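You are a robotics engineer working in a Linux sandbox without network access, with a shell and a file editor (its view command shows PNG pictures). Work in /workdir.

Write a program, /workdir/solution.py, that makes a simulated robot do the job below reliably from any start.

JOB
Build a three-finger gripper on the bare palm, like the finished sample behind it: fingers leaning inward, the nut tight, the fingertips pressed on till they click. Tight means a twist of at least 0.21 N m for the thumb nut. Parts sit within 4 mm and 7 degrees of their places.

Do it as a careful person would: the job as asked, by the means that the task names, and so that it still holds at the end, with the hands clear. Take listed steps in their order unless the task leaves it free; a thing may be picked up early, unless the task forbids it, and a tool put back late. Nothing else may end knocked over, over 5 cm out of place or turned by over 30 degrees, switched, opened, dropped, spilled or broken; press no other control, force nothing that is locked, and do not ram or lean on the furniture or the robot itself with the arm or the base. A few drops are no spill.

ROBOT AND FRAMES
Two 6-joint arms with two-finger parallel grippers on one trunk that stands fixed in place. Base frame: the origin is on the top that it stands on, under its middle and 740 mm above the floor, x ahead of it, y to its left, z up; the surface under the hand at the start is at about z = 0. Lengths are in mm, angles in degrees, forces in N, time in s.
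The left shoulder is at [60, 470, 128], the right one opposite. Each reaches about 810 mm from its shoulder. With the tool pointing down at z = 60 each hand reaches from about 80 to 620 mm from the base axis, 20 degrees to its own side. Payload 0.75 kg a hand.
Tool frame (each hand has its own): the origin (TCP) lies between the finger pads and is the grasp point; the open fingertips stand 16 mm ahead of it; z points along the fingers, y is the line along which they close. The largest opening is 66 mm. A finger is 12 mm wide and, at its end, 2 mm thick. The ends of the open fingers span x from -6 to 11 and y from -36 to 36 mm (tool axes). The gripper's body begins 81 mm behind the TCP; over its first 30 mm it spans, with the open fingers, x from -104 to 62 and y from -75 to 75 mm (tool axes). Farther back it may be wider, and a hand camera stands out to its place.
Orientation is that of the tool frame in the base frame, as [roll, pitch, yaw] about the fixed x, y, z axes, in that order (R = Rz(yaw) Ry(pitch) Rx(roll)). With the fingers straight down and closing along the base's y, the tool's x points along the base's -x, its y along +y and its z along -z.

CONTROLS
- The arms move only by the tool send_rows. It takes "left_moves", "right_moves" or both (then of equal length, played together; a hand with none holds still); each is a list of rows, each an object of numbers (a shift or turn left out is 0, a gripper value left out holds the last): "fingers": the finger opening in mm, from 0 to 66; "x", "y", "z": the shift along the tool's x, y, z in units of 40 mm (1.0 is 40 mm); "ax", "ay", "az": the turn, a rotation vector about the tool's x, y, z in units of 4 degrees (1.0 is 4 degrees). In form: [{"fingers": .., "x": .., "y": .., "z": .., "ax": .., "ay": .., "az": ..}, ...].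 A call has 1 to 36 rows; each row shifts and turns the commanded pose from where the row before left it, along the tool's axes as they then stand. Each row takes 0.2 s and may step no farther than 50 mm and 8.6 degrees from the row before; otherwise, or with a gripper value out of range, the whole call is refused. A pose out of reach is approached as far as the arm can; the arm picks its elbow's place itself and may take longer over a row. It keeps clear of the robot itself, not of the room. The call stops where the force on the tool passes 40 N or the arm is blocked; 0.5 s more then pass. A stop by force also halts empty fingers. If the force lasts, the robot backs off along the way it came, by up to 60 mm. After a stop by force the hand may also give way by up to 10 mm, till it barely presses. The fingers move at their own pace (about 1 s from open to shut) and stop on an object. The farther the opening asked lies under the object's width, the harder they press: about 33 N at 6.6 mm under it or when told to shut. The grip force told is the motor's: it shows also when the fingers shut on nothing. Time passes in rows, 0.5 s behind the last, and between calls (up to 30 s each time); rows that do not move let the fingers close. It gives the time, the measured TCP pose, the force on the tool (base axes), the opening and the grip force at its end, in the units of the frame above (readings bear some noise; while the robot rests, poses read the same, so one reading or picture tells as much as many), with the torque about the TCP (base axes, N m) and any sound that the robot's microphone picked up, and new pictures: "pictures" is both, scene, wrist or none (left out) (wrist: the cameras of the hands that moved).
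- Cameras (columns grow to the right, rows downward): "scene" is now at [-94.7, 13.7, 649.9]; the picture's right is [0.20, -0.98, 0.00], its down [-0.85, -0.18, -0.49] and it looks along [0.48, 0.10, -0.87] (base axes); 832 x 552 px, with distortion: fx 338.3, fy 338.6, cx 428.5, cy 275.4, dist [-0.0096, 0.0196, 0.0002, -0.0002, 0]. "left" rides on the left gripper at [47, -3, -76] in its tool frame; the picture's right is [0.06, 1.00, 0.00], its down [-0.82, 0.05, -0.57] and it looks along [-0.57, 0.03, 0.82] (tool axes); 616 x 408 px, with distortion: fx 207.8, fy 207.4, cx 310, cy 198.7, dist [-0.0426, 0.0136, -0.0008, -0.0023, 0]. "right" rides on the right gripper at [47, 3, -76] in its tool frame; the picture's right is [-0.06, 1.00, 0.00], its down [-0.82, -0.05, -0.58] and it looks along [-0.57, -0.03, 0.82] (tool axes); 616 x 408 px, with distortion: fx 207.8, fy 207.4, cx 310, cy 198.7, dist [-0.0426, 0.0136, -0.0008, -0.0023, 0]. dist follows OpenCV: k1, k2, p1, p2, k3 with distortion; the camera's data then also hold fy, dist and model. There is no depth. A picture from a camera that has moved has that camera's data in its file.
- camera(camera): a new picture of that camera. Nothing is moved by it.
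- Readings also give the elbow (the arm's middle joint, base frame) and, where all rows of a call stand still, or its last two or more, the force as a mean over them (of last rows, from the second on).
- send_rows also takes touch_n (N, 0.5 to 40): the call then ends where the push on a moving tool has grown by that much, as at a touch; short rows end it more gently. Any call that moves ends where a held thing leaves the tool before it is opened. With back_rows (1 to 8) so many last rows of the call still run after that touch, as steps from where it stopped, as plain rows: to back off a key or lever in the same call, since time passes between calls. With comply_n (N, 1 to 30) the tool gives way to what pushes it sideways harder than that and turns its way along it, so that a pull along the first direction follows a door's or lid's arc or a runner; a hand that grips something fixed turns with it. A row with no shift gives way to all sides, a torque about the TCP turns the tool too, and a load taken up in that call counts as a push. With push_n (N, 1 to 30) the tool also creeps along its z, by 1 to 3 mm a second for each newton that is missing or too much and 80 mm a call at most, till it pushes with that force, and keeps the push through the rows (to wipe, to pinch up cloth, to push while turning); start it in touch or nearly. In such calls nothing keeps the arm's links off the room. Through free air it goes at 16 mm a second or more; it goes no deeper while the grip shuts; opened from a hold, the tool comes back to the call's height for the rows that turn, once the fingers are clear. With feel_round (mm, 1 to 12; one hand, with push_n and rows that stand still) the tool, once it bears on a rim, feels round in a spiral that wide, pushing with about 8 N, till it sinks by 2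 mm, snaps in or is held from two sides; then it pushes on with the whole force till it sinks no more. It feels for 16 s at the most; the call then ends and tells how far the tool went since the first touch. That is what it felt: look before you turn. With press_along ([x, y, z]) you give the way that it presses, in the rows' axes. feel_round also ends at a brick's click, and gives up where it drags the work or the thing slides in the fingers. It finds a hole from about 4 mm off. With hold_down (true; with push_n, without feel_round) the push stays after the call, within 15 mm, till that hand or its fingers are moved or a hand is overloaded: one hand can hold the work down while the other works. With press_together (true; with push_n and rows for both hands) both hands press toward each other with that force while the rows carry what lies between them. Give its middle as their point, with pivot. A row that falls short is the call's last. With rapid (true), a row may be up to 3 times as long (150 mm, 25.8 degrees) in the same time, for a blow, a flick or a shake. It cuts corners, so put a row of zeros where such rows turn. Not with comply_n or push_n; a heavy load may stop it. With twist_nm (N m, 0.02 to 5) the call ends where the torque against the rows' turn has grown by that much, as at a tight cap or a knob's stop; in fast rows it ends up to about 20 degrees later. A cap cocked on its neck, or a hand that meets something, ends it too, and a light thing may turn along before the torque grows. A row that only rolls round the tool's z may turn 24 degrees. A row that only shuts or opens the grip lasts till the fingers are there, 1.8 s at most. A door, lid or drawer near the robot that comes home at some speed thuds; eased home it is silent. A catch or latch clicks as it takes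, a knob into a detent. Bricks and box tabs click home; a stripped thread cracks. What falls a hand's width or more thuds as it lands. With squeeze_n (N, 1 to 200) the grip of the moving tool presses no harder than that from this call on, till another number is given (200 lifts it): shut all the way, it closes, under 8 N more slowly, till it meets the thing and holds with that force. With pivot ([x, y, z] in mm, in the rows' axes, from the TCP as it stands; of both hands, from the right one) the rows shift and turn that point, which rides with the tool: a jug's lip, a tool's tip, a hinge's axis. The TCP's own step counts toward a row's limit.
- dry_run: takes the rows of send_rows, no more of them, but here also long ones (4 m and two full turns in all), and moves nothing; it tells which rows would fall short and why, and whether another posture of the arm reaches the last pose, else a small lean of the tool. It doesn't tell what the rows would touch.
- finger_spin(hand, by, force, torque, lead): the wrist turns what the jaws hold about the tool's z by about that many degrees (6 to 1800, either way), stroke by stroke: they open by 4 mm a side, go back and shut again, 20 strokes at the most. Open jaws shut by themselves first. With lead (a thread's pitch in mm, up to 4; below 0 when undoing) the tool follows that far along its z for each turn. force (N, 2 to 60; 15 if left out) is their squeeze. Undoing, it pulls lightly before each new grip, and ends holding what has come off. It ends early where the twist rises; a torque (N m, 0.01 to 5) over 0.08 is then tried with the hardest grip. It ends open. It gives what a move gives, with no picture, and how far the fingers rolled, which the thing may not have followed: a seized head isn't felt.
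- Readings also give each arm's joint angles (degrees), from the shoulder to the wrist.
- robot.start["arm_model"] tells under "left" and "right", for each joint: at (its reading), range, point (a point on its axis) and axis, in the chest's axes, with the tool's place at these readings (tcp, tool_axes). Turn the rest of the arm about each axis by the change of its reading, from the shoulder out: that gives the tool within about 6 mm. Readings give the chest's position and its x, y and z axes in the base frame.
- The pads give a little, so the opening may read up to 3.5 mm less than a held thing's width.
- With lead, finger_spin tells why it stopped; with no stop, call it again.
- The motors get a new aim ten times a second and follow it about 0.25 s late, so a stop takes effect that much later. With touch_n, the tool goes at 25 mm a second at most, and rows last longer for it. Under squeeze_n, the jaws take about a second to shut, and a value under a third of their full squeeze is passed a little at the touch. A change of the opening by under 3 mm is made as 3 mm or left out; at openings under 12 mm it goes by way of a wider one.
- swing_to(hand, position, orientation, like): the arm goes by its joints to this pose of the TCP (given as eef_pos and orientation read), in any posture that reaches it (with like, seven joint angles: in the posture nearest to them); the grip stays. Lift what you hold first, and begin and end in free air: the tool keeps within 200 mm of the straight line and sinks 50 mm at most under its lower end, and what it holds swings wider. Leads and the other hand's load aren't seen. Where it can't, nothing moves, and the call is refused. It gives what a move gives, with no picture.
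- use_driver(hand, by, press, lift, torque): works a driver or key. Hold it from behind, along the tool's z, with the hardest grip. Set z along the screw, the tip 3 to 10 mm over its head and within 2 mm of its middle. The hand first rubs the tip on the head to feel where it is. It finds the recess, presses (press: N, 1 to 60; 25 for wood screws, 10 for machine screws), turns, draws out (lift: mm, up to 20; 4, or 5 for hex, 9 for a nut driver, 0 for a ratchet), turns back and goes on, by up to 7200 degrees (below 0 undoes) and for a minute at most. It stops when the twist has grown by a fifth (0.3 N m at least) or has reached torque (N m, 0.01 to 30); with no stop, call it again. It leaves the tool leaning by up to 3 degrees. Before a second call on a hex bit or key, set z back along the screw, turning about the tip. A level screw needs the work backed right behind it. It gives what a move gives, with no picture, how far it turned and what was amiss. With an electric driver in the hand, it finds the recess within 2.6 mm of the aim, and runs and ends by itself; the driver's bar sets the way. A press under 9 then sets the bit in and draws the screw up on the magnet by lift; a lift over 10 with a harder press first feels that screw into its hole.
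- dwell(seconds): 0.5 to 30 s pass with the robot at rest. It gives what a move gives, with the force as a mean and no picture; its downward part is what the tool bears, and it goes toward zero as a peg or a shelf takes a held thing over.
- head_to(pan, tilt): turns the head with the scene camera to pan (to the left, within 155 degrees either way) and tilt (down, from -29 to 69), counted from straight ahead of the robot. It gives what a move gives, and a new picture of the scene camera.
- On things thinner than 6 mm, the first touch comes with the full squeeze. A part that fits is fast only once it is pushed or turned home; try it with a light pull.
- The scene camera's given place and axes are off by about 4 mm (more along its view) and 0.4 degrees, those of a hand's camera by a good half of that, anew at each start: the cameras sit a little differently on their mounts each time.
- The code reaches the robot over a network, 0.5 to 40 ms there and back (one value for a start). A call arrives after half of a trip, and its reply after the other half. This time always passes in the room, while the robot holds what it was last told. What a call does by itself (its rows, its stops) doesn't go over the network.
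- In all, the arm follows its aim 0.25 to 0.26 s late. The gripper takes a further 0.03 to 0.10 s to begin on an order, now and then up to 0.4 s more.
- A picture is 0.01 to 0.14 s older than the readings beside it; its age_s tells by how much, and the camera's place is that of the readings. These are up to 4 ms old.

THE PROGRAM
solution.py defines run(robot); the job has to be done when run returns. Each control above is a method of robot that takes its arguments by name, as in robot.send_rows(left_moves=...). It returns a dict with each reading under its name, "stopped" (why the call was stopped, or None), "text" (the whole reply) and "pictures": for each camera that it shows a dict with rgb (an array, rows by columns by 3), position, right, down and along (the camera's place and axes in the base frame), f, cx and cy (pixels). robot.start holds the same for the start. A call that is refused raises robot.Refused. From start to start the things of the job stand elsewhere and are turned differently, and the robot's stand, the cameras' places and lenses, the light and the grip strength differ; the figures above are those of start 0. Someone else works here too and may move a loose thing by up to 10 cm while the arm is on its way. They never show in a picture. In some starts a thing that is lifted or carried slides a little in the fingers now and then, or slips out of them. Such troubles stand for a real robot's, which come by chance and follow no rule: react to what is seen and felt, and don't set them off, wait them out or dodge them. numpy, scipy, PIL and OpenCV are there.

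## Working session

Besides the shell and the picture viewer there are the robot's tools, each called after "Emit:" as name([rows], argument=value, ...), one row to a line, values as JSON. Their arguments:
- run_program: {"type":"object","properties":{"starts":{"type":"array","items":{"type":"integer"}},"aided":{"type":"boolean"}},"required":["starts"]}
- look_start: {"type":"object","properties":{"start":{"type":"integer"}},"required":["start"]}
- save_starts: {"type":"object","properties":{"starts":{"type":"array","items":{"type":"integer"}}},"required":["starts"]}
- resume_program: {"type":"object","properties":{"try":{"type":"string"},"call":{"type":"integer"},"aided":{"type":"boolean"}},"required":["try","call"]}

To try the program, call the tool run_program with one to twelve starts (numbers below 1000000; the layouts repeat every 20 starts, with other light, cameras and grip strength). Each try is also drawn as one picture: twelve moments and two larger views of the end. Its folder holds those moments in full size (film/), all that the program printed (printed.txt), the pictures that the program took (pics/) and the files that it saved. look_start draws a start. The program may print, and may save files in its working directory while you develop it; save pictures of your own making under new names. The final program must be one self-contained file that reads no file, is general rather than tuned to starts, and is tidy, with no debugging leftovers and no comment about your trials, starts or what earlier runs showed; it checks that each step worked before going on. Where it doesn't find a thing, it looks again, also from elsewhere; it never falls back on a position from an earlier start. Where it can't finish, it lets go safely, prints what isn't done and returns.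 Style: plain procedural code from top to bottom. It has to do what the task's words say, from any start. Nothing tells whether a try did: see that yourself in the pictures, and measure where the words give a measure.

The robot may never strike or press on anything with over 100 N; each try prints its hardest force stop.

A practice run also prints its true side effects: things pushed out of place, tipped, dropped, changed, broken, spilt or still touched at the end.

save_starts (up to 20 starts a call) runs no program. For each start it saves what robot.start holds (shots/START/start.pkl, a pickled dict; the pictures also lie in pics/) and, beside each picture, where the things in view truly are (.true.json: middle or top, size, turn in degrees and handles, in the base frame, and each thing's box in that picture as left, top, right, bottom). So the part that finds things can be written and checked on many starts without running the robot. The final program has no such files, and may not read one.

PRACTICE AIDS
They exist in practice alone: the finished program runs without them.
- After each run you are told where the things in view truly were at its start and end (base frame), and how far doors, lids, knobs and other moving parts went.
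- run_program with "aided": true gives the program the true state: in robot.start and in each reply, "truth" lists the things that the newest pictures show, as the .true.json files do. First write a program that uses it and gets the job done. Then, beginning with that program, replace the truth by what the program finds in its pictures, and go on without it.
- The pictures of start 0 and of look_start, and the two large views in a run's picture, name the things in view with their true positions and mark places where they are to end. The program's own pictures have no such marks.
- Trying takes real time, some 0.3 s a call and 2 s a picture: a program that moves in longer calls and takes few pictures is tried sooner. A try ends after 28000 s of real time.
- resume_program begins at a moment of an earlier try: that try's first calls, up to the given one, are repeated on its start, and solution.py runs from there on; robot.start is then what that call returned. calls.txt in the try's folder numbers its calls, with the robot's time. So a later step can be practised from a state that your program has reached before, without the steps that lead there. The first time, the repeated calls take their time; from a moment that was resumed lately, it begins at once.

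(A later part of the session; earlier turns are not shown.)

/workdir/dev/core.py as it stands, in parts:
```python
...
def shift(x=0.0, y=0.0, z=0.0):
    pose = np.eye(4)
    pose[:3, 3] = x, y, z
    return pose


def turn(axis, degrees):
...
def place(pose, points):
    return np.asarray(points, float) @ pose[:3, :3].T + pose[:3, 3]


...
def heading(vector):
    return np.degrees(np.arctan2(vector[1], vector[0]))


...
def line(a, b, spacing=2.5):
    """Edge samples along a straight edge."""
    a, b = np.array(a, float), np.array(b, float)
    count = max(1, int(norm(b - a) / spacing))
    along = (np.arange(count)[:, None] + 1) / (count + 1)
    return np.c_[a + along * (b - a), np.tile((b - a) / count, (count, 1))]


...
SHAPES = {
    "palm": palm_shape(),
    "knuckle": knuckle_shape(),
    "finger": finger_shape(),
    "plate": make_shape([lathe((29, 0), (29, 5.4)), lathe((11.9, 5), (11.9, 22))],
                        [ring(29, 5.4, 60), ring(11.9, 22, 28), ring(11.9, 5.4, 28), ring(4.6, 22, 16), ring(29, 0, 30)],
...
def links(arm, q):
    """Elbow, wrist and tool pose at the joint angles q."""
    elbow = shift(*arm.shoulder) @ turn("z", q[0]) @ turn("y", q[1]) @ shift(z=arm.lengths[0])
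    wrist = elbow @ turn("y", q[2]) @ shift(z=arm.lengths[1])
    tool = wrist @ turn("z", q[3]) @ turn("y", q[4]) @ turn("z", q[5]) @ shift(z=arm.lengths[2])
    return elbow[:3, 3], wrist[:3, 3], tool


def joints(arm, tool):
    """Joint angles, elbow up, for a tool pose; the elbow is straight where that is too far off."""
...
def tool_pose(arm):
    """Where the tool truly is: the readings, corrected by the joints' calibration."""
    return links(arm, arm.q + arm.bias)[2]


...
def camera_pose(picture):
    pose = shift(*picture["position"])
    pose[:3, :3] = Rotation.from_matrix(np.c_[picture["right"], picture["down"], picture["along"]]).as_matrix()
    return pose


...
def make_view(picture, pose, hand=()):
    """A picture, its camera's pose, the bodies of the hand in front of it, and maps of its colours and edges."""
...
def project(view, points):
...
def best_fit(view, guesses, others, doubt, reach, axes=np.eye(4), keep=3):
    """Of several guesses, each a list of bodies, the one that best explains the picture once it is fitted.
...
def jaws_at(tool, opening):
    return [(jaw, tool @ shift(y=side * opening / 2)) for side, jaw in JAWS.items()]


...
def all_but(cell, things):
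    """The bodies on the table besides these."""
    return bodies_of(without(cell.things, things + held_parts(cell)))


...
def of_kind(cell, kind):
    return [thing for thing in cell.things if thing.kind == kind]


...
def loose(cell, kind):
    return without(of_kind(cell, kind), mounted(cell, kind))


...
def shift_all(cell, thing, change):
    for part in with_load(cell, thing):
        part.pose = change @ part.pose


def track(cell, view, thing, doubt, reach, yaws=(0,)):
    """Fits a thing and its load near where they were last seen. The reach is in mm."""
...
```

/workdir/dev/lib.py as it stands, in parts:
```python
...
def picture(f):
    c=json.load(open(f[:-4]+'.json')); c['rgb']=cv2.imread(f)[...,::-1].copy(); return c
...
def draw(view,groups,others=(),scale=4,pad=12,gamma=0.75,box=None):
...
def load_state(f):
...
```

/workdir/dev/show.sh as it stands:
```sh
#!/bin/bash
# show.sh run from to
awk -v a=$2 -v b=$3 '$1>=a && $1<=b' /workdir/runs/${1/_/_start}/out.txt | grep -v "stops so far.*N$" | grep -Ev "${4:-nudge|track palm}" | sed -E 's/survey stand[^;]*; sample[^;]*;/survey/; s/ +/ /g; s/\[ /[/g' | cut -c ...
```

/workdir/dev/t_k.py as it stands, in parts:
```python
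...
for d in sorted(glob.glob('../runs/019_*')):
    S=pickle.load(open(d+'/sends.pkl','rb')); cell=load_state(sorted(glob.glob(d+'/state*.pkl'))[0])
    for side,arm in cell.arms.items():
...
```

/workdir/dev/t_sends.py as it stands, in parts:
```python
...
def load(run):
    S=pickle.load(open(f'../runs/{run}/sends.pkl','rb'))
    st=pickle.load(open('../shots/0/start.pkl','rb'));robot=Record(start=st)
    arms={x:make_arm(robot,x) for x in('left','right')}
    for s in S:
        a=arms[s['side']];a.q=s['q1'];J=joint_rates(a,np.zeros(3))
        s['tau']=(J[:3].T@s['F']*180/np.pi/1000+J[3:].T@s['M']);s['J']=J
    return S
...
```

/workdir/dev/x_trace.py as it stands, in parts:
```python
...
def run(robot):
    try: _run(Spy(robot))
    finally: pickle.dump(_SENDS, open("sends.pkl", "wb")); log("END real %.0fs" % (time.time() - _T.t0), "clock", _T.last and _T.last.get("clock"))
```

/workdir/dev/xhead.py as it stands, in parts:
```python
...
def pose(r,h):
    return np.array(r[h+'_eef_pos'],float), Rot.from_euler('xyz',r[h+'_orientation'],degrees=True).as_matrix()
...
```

View /tmp/m.png

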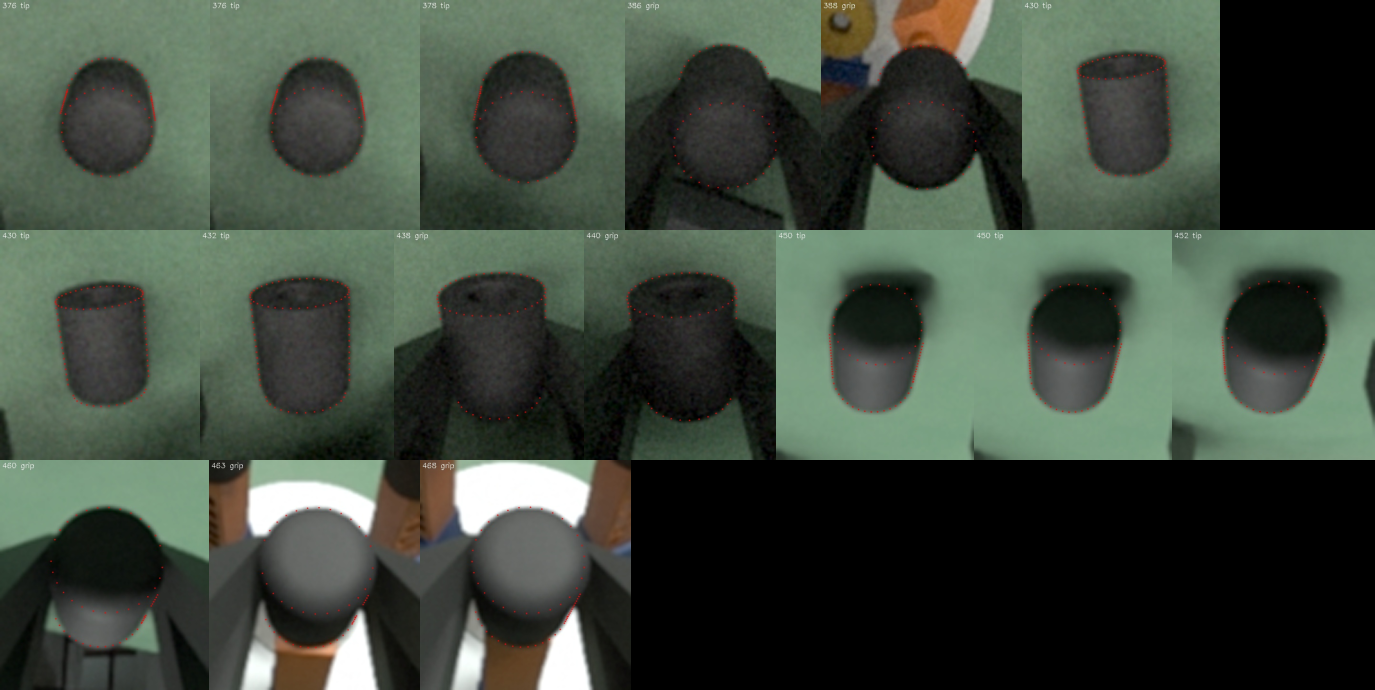

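```bash
cd /workdir; python3 dev/sum.py runs/022_start133 runs/022_start127 | cut -c1-520; grep -n "TROUBLE\|survey" runs/022_start133/out.txt | sed -E 's/survey stand[^;]*; sample[^;]*;/survey/' | tail -22 | cut -c1-330
```

```text
== runs/022_start133
; 29 knuckle r p0  | -1(16N) OK; 57 knuckle l p15  !!71 TEST : drop knuckle [300. 92. 116.] <heard: thud>; 78 knuckle l p15  | OK; 103 knuckle r p-30  | 0(17N) OK
; 132 plate r p15  | OK; 161 nut l p30  !!167 pick : the nut is not where it was seen; 173 nut l p30  !!185 TEST : drop nut [363. -88. 163.] !!192 plan : nothing [192 examine] !!195 plan : nothing [195 shove] !!203 shove : the nut had to be pushed clear !!208 plan : nothing [208 examine] !!211 plan : nothing [211 shove] !!216 shove : the nut had to be pushed clear
; 221 nut r p0  !!224 approach : replan !!224 plan : nothing [224 shove] !!231 shove : the nut had to be pushed clear; 236 nut r p0  !!241 pick : the nut is not where it was seen
; 246 nut r p0  | OK; 270 finger r p0  | OK; 296 finger r p0  | OK; 322 finger r p0  !!334 TEST : drop finger [ 327. -264. 197.] <heard: thud>; 341 finger r p0  !!344 approach : the holder is not where it was seen
; 349 finger r p0  !!352 approach : the holder is not where it was seen; 357 finger r p-90 RELAY  !!364 send : the right arm stopped in row 2 (right hand): the forc
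; 369 finger r p-90 RELAY  !!376 send : the right arm stopped in row 2 (right hand): the forc; 381 finger r p-90 RELAY  !!388 send : the right arm stopped in row 2 (right hand): the forc
392 END real 642s clock 708.5
== runs/022_start127
; 27 knuckle l p0  | OK; 56 knuckle l p0  !!57 travel : the left arm has no clear way; 62 knuckle l p0  !!73 travel : the left arm has no clear way; 78 knuckle l p0  | OK
; 93 knuckle r p15  !!109 TEST : drop knuckle [ 71. -170. 238.] <heard: thud>; 116 knuckle r p-90 RELAY ; 134 knuckle l p-60  | OK; 164 plate l p15  | 0/1.0(19N) OK
; 193 nut l p0  | OK; 216 finger r p0  | OK; 247 finger r p-15  !!259 TEST : drop finger [206. 47. 183.]; 266 finger r p-60  !!269 approach : replan; 269 finger r p-90 RELAY 
; 287 finger l p-45  | | | | 18/1.6(14N) | | | 19/1.5(12N) | | !!416 mount : the finger does not go in; 422 finger l p-45  | | 19/1.3(15N) 18/1.8(12N) 18/1.6(14N) | | | | | | | 20/2.1(12N) !!532 mount : the finger does not go in
; 547 finger l p-45  | 4/3.1(20N) !!578 check_seated : the finger does not sit in its seat; 584 finger l p90 RELAY ; 605 finger l p60  | OK; 631 finger r p-15  | OK
; 662 tip r p15  | snap OK; 694 tip r p15  !!706 TEST : drop tip [ 94. -156. 98.]; 714 tip r p15  | snap OK; 743 tip r p45  | snap OK [775 inspect]
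788 END real 1183s clock 1206.7
185:208 survey palm 358 -105 10/0; plate* 358 -105 10/0; knuckle* 406 -96 11/0; knuckle* 342 -151 -110/0; holder 329 -304 107/0; finger* 345 -357 -73/0; finger* 328 -304 -73/0; finger* 312 -252 -73/0; tip 228 -292 -0/0; tip 229 -229 -0/0; tip 122 -296 -0/0; knuckle* 326 -68 131/0; nut 353 -38 -180/180
186:208 TROUBLE in plan : nothing
190:211 TROUBLE in plan : nothing
192:216  TROUBLE in shove : the nut had to be pushed clear
194:221 survey palm 358 -105 10/0; plate* 358 -105 10/0; knuckle* 406 -96 11/0; knuckle* 342 -151 -110/0; holder 329 -304 107/0; finger* 345 -357 -73/0; finger* 328 -304 -73/0; finger* 312 -252 -73/0; tip 228 -292 -0/0; tip 229 -229 -0/0; tip 122 -296 -0/0; knuckle* 326 -68 131/0; nut 294 -43 0/0
198:224 TROUBLE in approach : replan
199:224 TROUBLE in plan : nothing
201:231  TROUBLE in shove : the nut had to be pushed clear
203:236 survey palm 358 -105 10/0; plate* 358 -105 10/0; knuckle* 406 -96 11/0; knuckle* 342 -151 -110/0; holder 329 -304 107/0; finger* 345 -357 -73/0; finger* 328 -304 -73/0; finger* 312 -252 -73/0; tip 228 -292 -0/0; tip 229 -229 -0/0; tip 122 -296 -0/0; knuckle* 326 -68 131/0; nut 307 -7 -0/0
209:241  TROUBLE in pick : the nut is not where it was seen
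211:246 survey palm 358 -105 10/0; plate* 358 -105 10/0; knuckle* 406 -96 11/0; knuckle* 342 -151 -110/0; holder 329 -304 107/0; finger* 345 -357 -73/0; finger* 328 -304 -73/0; finger* 312 -252 -73/0; tip 228 -292 -0/0; tip 229 -229 -0/0; tip 122 -296 -0/0; knuckle* 326 -68 131/0; nut 307 -7 0/0
293:334  TROUBLE in TEST : drop finger [ 327. -264.  197.]
296:341 survey palm 357 -105 11/0; plate* 357 -105 11/0; knuckle* 405 -96 11/0; knuckle* 341 -151 -110/0; holder 329 -304 107/1; finger* 405 -96 11/0; finger* 341 -150 -109/0; tip 228 -292 -0/0; tip 229 -229 -0/0; tip 122 -296 -0/0; knuckle* 325 -68 131/0; nut* 357 -104 11/0; finger* 310 -249 -72/1
299:344  TROUBLE in approach : the holder is not where it was seen
301:349 survey palm 357 -105 11/0; plate* 357 -105 11/0; knuckle* 405 -96 11/0; knuckle* 341 -151 -110/0; finger* 405 -96 11/0; finger* 341 -150 -109/0; tip 228 -292 -0/0; tip 229 -229 -0/0; tip 122 -296 -0/0; knuckle* 325 -68 131/0; nut* 357 -104 11/0; holder 327 -305 108/0; finger* 309 -251 -72/0
304:352  TROUBLE in approach : the holder is not where it was seen
306:357 survey palm 357 -105 11/0; plate* 357 -105 11/0; knuckle* 405 -96 11/0; knuckle* 341 -151 -110/0; finger* 405 -96 11/0; finger* 341 -150 -109/0; tip 228 -292 -0/0; tip 229 -229 -0/0; tip 122 -296 -0/0; knuckle* 325 -68 131/0; nut* 357 -104 11/0; holder 608 467 1/0; finger 364 -276 16/90
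313:364  TROUBLE in send : the right arm stopped in row 2 (right hand): the force on the tool passed its limit at 60 N (the readings are from after the stop); the commanded pose is now the measured one
320:369 survey palm 357 -105 11/0; plate* 357 -105 11/0; knuckle* 405 -96 11/0; knuckle* 341 -151 -110/0; finger* 405 -96 11/0; finger* 341 -150 -109/0; tip 228 -292 -0/0; tip 229 -229 -0/0; tip 122 -296 -0/0; knuckle* 325 -68 131/0; nut* 357 -104 11/0; holder 608 467 1/0; finger 363 -276 15/91
333:376  TROUBLE in send : the right arm stopped in row 2 (right hand): the force on the tool passed its limit at 53 N (the readings are from after the stop); the commanded pose is now the measured one
340:381 survey palm 357 -105 11/0; plate* 357 -105 11/0; knuckle* 405 -96 11/0; knuckle* 341 -151 -110/0; finger* 405 -96 11/0; finger* 341 -150 -109/0; tip 228 -292 -0/0; tip 229 -229 -0/0; tip 122 -296 -0/0; knuckle* 325 -68 131/0; nut* 357 -104 11/0; holder 608 467 1/0; finger 363 -275 15/91
353:388  TROUBLE in send : the right arm stopped in row 2 (right hand): the force on the tool passed its limit at 60 N (the readings are from after the stop); the commanded pose is now the measured one
```

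```bash
cd /workdir; ls runs/022_start133/pics | grep png | tail -14 | tr '\n' ' '; dev/show.sh 022_133 341 357 "nudge|survey" 170; ls runs/022_start127/f4[01]* runs/022_start127/f29* runs/022_start127/f28* | tr '\n' ' ' | sed 's#runs/022_start127/##g'; H=280 python3 dev/pic.py 022_133:f344 022_133:f352 022_133:f360 022_127:f290 022_127:f292 022_127:f29:grip 022_127:f30:grip 022_127:f305:palm
```

```text
376_right.png 384_scene.png 387_right.png 392_scene.png 395_right.png 400_scene.png 403_right.png 405_right.png 412_scene.png 415_right.png 417_right.png 424_scene.png 427_right.png 429_right.png 341 plan finger right pitch 0 w 18.0 cost 1.48 from [310.09 -249.08 2.73] to [325.32 -67.54 66.46] seat 0.5s real 555s
344 track holder share 0.38 amt 40 cover 0.91 [1.09 -3.02 -0.07 0.37 -1. -0.04]
344 TROUBLE in approach : the holder is not where it was seen
344 back_off
349 plan finger right pitch 0 w 18.0 cost 1.48 from [309.07 -250.74 5.33] to [325.32 -67.54 66.46] seat 0.5s real 567s
352 track holder share 0.35 amt 39 cover 0.91 [2.05 -1.14 -1.75 0.51 0.5 -0.32]
352 TROUBLE in approach : the holder is not where it was seen
352 back_off
357 plan finger right pitch -90 w 20.0 cost 30.83 from [363.81 -276.12 9.1 ] to [289. 43.35 9. ] RELAY 3.0s real 582s
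f280_088_grip.jpg f282_089_grip.jpg f292_090_finger.jpg f292_091_finger.jpg f294_092_finger.jpg f406_139_grip.jpg f406_140_palm.jpg f411_141_grip.jpg f411_142_palm.jpg 
```

View /tmp/m.png

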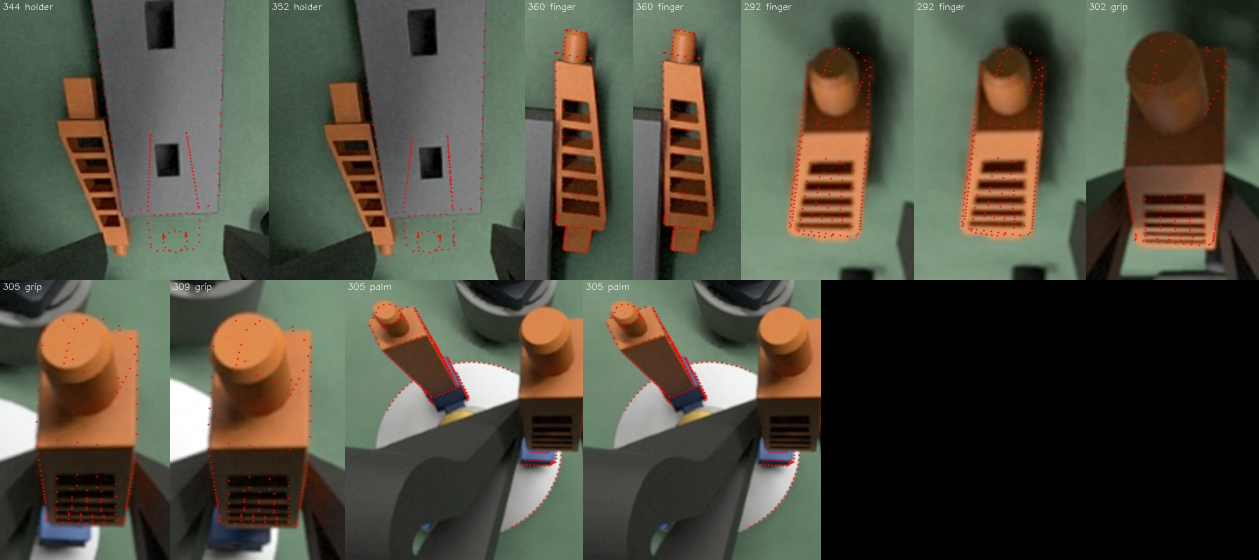

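```bash
cd /workdir/dev; cat t_ng2.py | head -40; cat ed.py; cat runs/022_start124/pics/$(ls runs/022_start124/pics | grep json | tail -1); ls runs/022_start124/pics | grep png | tr '\n' ' ' | sed 's/.png//g' | cut -c1-1100
```

```text
from lib import *
import core
ims=[]
_fb=core.fit_blob
def fb(view,pixel,kind,things,top=None):
    f=_fb(view,pixel,kind,things,top); print('  blob',pixel,top and top.kind,'cover %.2f spill %.2f share %.2f belief %.2f'%(f.cover,f.spill,f.share,f.belief),place(f.pose,SHAPES[kind].middle),f.pose[:3,2],f.pose[2,0].round(1))
    ims.append(draw(view,[[(SHAPES[kind],f.pose)]],bodies_of(things),scale=300)); return f
core.fit_blob=fb
for f,kind,pic in (('021_start124/state403.pkl','finger','479'),('021_start121/state500.pkl','finger','546')):
    cell=load_state('runs/'+f); print(f)
    cell.things=without(cell.things,[t for t in loose(cell,kind)])
    cell.refuted={k:[] for k in WANTED}
    d='runs/'+f.split('/')[0]+'/pics/'; p=sorted(glob.glob(d+'???_scene.png'),key=lambda x:abs(int(x[len(d):][:3])-int(pic)))[0]
    c=picture(p); v=make_view(c,cell.scene_error@camera_pose(c)); t0=time.time()
    find_missing(cell,v)
ims=[np.pad(i,((0,310-i.shape[0]),(0,310-i.shape[1]),(0,0))) for i in ims][:12]
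while len(ims)%4: ims.append(ims[0]*0)
cv2.imwrite('/tmp/m.png',np.vstack([np.hstack(ims[i:i+4]) for i in range(0,len(ims),4)]))
def sub(f,a,b,n=1):
    f='/workdir/'+f; s=open(f).read(); assert s.count(a)>=1,(f,a); open(f,'w').write(s.replace(a,b) if n==0 else s.replace(a,b,n))
def between(f,a,b,new):
    f='/workdir/'+f; s=open(f).read(); i=s.index(a); j=s.index(b,i) if b else len(s); open(f,'w').write(s[:i]+new+s[j:])
{"position": [-97.6, -0.0, 645.8], "right": [0.0, -1.0, 0.0], "down": [-0.8993, 0.0, -0.4373], "along": [0.4373, 0.0, -0.8993], "f": 437.4, "cx": 428.5, "cy": 275.4, "fy": 437.8, "dist": [-0.0096, 0.0196, 0.0002, -0.0002, 0], "model": "radial", "age_s": 0.043}000_left 000_right 000_scene 006_scene 011_left 014_left 017_left 020_left 023_left 029_right 032_right 035_right 037_right 041_right 047_right 049_right 058_right 067_scene 071_left 075_left 077_left 084_left 087_left 092_left 102_left 107_right 110_right 116_right 119_right 124_right 132_right 136_left 139_left 145_left 148_left 152_left 160_left 165_right 167_right 173_right 176_right 181_right 194_right 199_left 201_left 207_left 209_left 215_left 225_left 230_right 232_right 238_right 240_right 246_right 254_right 258_right 260_right 266_right 275_scene 278_right 282_right 284_right 291_right 293_right 299_right 306_right 311_right 319_right 323_right 325_right 331_right 333_right 339_right 351_right 357_scene 360_right 371_scene 374_right 385_scene 388_left 402_scene 405_left 418_scene 421_left 435_scene 438_right 440_right 445_scene 448_left 458_scene 462_left 464_left 470_left 473_left 482_right 484_right 490_right 492_right 497_right 505_right 510_left 512_left 518_left 520_left 530_right 532_right 540_right 542_right 547_right 557_right 560_right 562_right 568_right 570_rig
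```

```bash
cd /workdir/dev; export OMP_NUM_THREADS=1 OPENBLAS_NUM_THREADS=1; cat >> lib.py <<'EOF'
def rundir(s): return '/workdir/runs/'+s.replace('_','_start')+'/'
def state_at(run,n):
    fs=[f for f in sorted(glob.glob(rundir(run)+'state*.pkl')) if int(f[-7:-4])<=n]
    st=pickle.load(open(fs[-1],'rb')); cell=load_state(fs[-1])
    for t,f in zip(cell.things,st['fast']): t.fast=f
    for k,v in dict(failed=[]).items():
        if not hasattr(cell,k): setattr(cell,k,v)
    return cell
def wrist_at(run,n,opening,close=True):
    """the cell (last checkpoint) and the hand's view at tracer call n"""
    cell=state_at(run,n); s=[s for s in pickle.load(open(rundir(run)+'sends.pkl','rb')) if s['n']<=n][-1]
    arm=cell.arms[s['side']]; eye=(links(arm,s['q1'])[2]@arm.nominal_mount)[:3,3]
    fs=[f for f in glob.glob(rundir(run)+'pics/*_%s.json'%arm.side) if n<=int(f.split('/')[-1][:3])<n*1.25+20]
    f=min(fs,key=lambda f:norm(json.load(open(f))['position']-eye)); c=picture(f[:-5]+'.png')
    arm.read=camera_pose(c)@inv(arm.nominal_mount); arm.q=joints(arm,arm.read); arm.opening=opening
    v=make_view(c,tool_pose(arm)@arm.mount,jaws_at(tool_pose(arm),opening))
    if close: v.colours['white']=v.colours['grey']
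    return cell,arm,v
def sheet(ims,H=300,W=1400):
    ims=[cv2.resize(i,(int(i.shape[1]*H/i.shape[0]),H),interpolation=cv2.INTER_AREA) for i in ims]; rows=[[]]
    for i in ims:
        if sum(j.shape[1] for j in rows[-1])+i.shape[1]>W: rows.append([])
        rows[-1].append(i)
    W=max(sum(j.shape[1] for j in r) for r in rows)
    cv2.imwrite('/tmp/m.png',np.vstack([np.pad(np.hstack(r),((0,0),(0,W-sum(j.shape[1] for j in r)),(0,0))) for r in rows]))
def label(im,s): cv2.putText(im,s,(4,16),0,0.5,(255,255,255),1); return im
EOF
./show.sh 022_127 287 302 "nudge" 150; cat > t1.py <<'EOF'
from lib import *
ims=[]
def rectify(v,P,side):
    # the narrow face, unrolled: rows z from 95 to 15, columns y
    z,y=np.meshgrid(np.arange(95,15,-0.125),np.arange(-14,14,0.125),indexing='ij')
    rise=np.maximum(0,z-24.8)/65.4; x=12.2-17.3*rise if side>0 else -12.2-6.7*rise
    u=project(v,place(P,np.c_[x.ravel(),y.ravel(),z.ravel()])).reshape(*z.shape,2).astype(np.float32)
    im=cv2.remap(v.rgb[...,::-1].astype(np.uint8),u,None,cv2.INTER_CUBIC)
    for zz in range(20,95,5): cv2.line(im,(0,int((95-zz)*8)),(12,int((95-zz)*8)),(255,255,255),1); cv2.putText(im,str(zz),(12,int((95-zz)*8)+4),0,0.35,(255,255,255),1)
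    return im
import re
for run in ('020_107','020_120','020_122','020_125','022_132','022_131'):
    for l in open(rundir(run)+'out.txt'):
        if ' plan finger' in l and 'seat' in l:
            n=int(l.split()[0])
            ns=[int(x.split()[0]) for x in open(rundir(run)+'out.txt') if ' track finger' in x and n<int(x.split()[0])<n+8]
            if not ns: continue
            cell,arm,v=wrist_at(run,ns[0],38)
            hs=of_kind(cell,'holder')[0]; fs=[t for t in loose(cell,'finger') if t.on]
            if not fs: continue
            fit=track(cell,v,hs,(12,12,3,1,1,4),22,range(-8,9,4)); shift_all(cell,hs,fit.change)
            t=min(fs,key=lambda t:norm(t.pose[:2,3]-tool_pose(arm)[:2,3])); fit=track(cell,v,t,(2,2,1,2,2,3),3)
            eye=place(inv(fit.pose),v.pose[:3,3])
            if abs(eye[0])>35 and len(ims)<6: ims.append(label(rectify(v,fit.pose,eye[0]+10),'%s %.0f %.2f'%(run[-3:],eye[0],fit.share)))
sheet(ims,640)
EOF
python3 t1.py
```

```text
287 plan finger left pitch -45 w 20.0 cost 13.64 from [228.11 -97.83 9. ] to [134.29 109.96 65.37] seat 6.9s real 515s
292 track finger share 0.45 amt 71 cover 0.83 [-3.12 -5.84 0.03 -0.51 -0.7 0.6 ]
292 track finger share 0.48 amt 76 cover 0.84 [-0.06 -0.16 0.27 -0.21 -0.03 0.02]
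292 pick
294 track finger share 0.52 amt 73 cover 0.78 [-0.17 1.23 -0.29 1.26 -0.26 -0.8 ]
302 grip share 0.53 amt 63 change [0.64 -2.8 0.94] vs plan [2.4 -0.65 -2.77 -0.45 1.35 -0.86] open 20.8
302 mount
```

View /tmp/m.png

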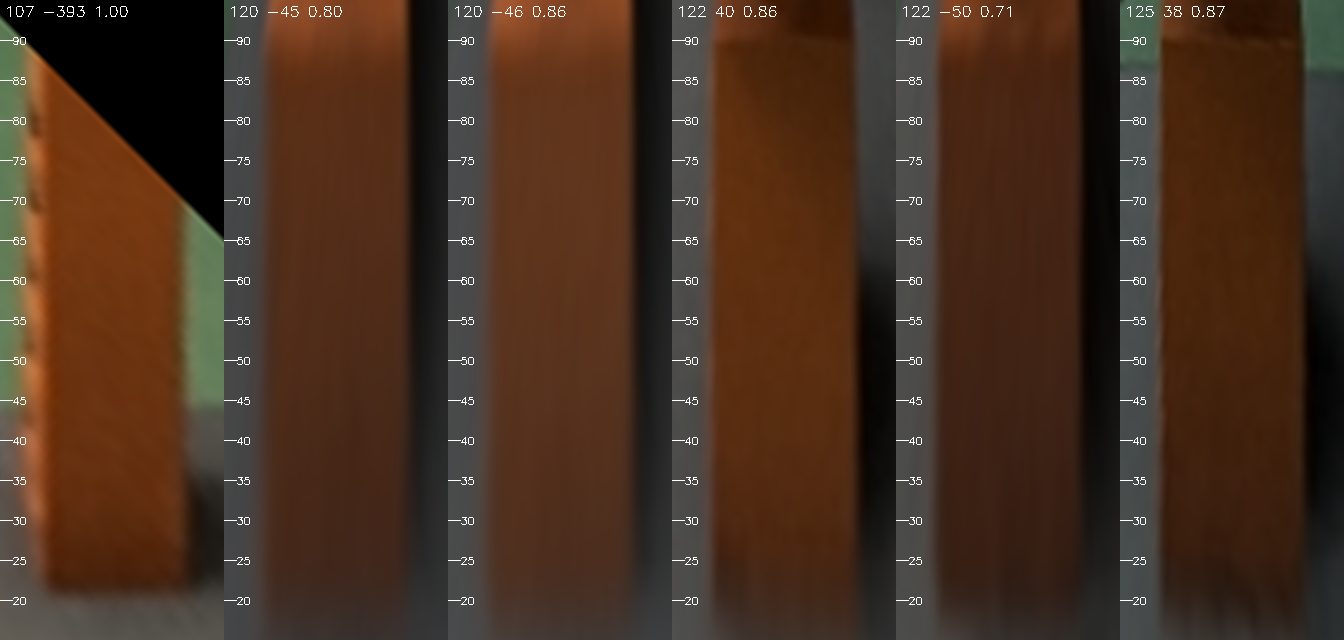

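```bash
cd /workdir/dev; export OMP_NUM_THREADS=1 OPENBLAS_NUM_THREADS=1; cat > t1.py <<'EOF'
from lib import *
S=SHAPES['finger']
BL=shift(-5.4,0,54)@turn('y',-10.4)
LA=[BL@turn('y',e)@turn('z',r)@inv(BL) for e in (0,180) for r in (0,90,180,270)]
def at_rest(shape, pose):
    rest = max(shape.rests, key=lambda rest: rest[2, :3] @ pose[2, :3])
    return shift(*place(pose, shape.middle)[:2]) @ turn("z", heading((pose @ inv(rest))[:2, 0])) @ rest
ims=[]
for run,n,op,top in (('022_127',292,40,0),('022_124',282,38,1)):
    cell,arm,v=wrist_at(run,n,op)
    t=[t for t in loose(cell,'finger') if not t.on][0]
    fit=track(cell,v,t,(12,12,0.2,0.7,0.7,8) if not top else (8,8,5,5,5,8),25,(-20,-10,0,10,20)); P=fit.pose
    res=[]
    for i,c in enumerate(LA):
        Q=P@c if top else at_rest(S,P@c)
        f=best_fit(v,[[(S,Q@turn('z',0))]],all_but(cell,[t]),(8,8,5,5,5,8) if top else (8,8,0.5,0.3,0.3,8),8)
        print(run,i,'share %.2f amt %.0f cover %.2f spill %.2f merit %.2f'%(f.share,f.amount,f.cover,f.spill,f.merit),place(f.pose,S.middle))
        res.append((f.share+f.cover-f.spill,i,f))
    for _,i,f in [r for r in res if r[1]==0]+sorted(res,key=lambda r:-r[0])[:2]: ims.append(label(draw(v,[[(S,f.pose)]],scale=500),'%d %.2f'%(i,f.share)))
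sheet(ims,500)
EOF
python3 t1.py
```

```text
022_127 0 share 0.55 amt 85 cover 0.81 spill 0.00 merit 1.36 [258.3  -63.81   9.67]
022_127 1 share 0.29 amt 29 cover 0.74 spill 0.05 merit 0.52 [251.86 -70.07   8.59]
022_127 2 share 0.71 amt 110 cover 0.79 spill 0.00 merit 1.57 [256.75 -61.39  10.11]
022_127 3 share 0.36 amt 31 cover 0.71 spill 0.00 merit 0.63 [255.58 -65.07  11.53]
022_127 4 share 0.30 amt 41 cover 0.49 spill 0.03 merit 0.17 [261.24 -55.35   9.45]
022_127 5 share 0.49 amt 40 cover 0.77 spill 0.11 merit 0.87 [260.19 -61.19   8.83]
022_127 6 share 0.45 amt 62 cover 0.57 spill 0.04 merit 0.43 [259.55 -62.14   9.15]
022_127 7 share 0.43 amt 40 cover 0.65 spill 0.09 merit 0.58 [262.05 -58.75  12.15]
022_124 0 share 0.66 amt 73 cover 0.86 spill 0.17 merit 1.46 [ 373.95 -231.82   37.7 ]
022_124 1 share 0.25 amt 42 cover 0.83 spill 0.13 merit 0.79 [ 370.17 -235.52   35.32]
022_124 2 share 0.77 amt 129 cover 0.86 spill 0.11 merit 2.08 [ 373.18 -234.66   34.49]
022_124 3 share 0.25 amt 44 cover 0.83 spill 0.15 merit 0.78 [ 372.6  -236.93   35.81]
022_124 4 share 0.71 amt 89 cover 0.84 spill 0.08 merit 1.51 [ 370.03 -238.68   36.06]
022_124 5 share 0.26 amt 41 cover 0.76 spill 0.03 merit 0.55 [ 368.35 -237.56   40.19]
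022_124 6 share 0.78 amt 98 cover 0.88 spill 0.08 merit 1.84 [ 372.15 -235.65   38.16]
022_124 7 share 0.26 amt 40 cover 0.74 spill 0.06 merit 0.52 [ 370.09 -240.37   39.97]
```

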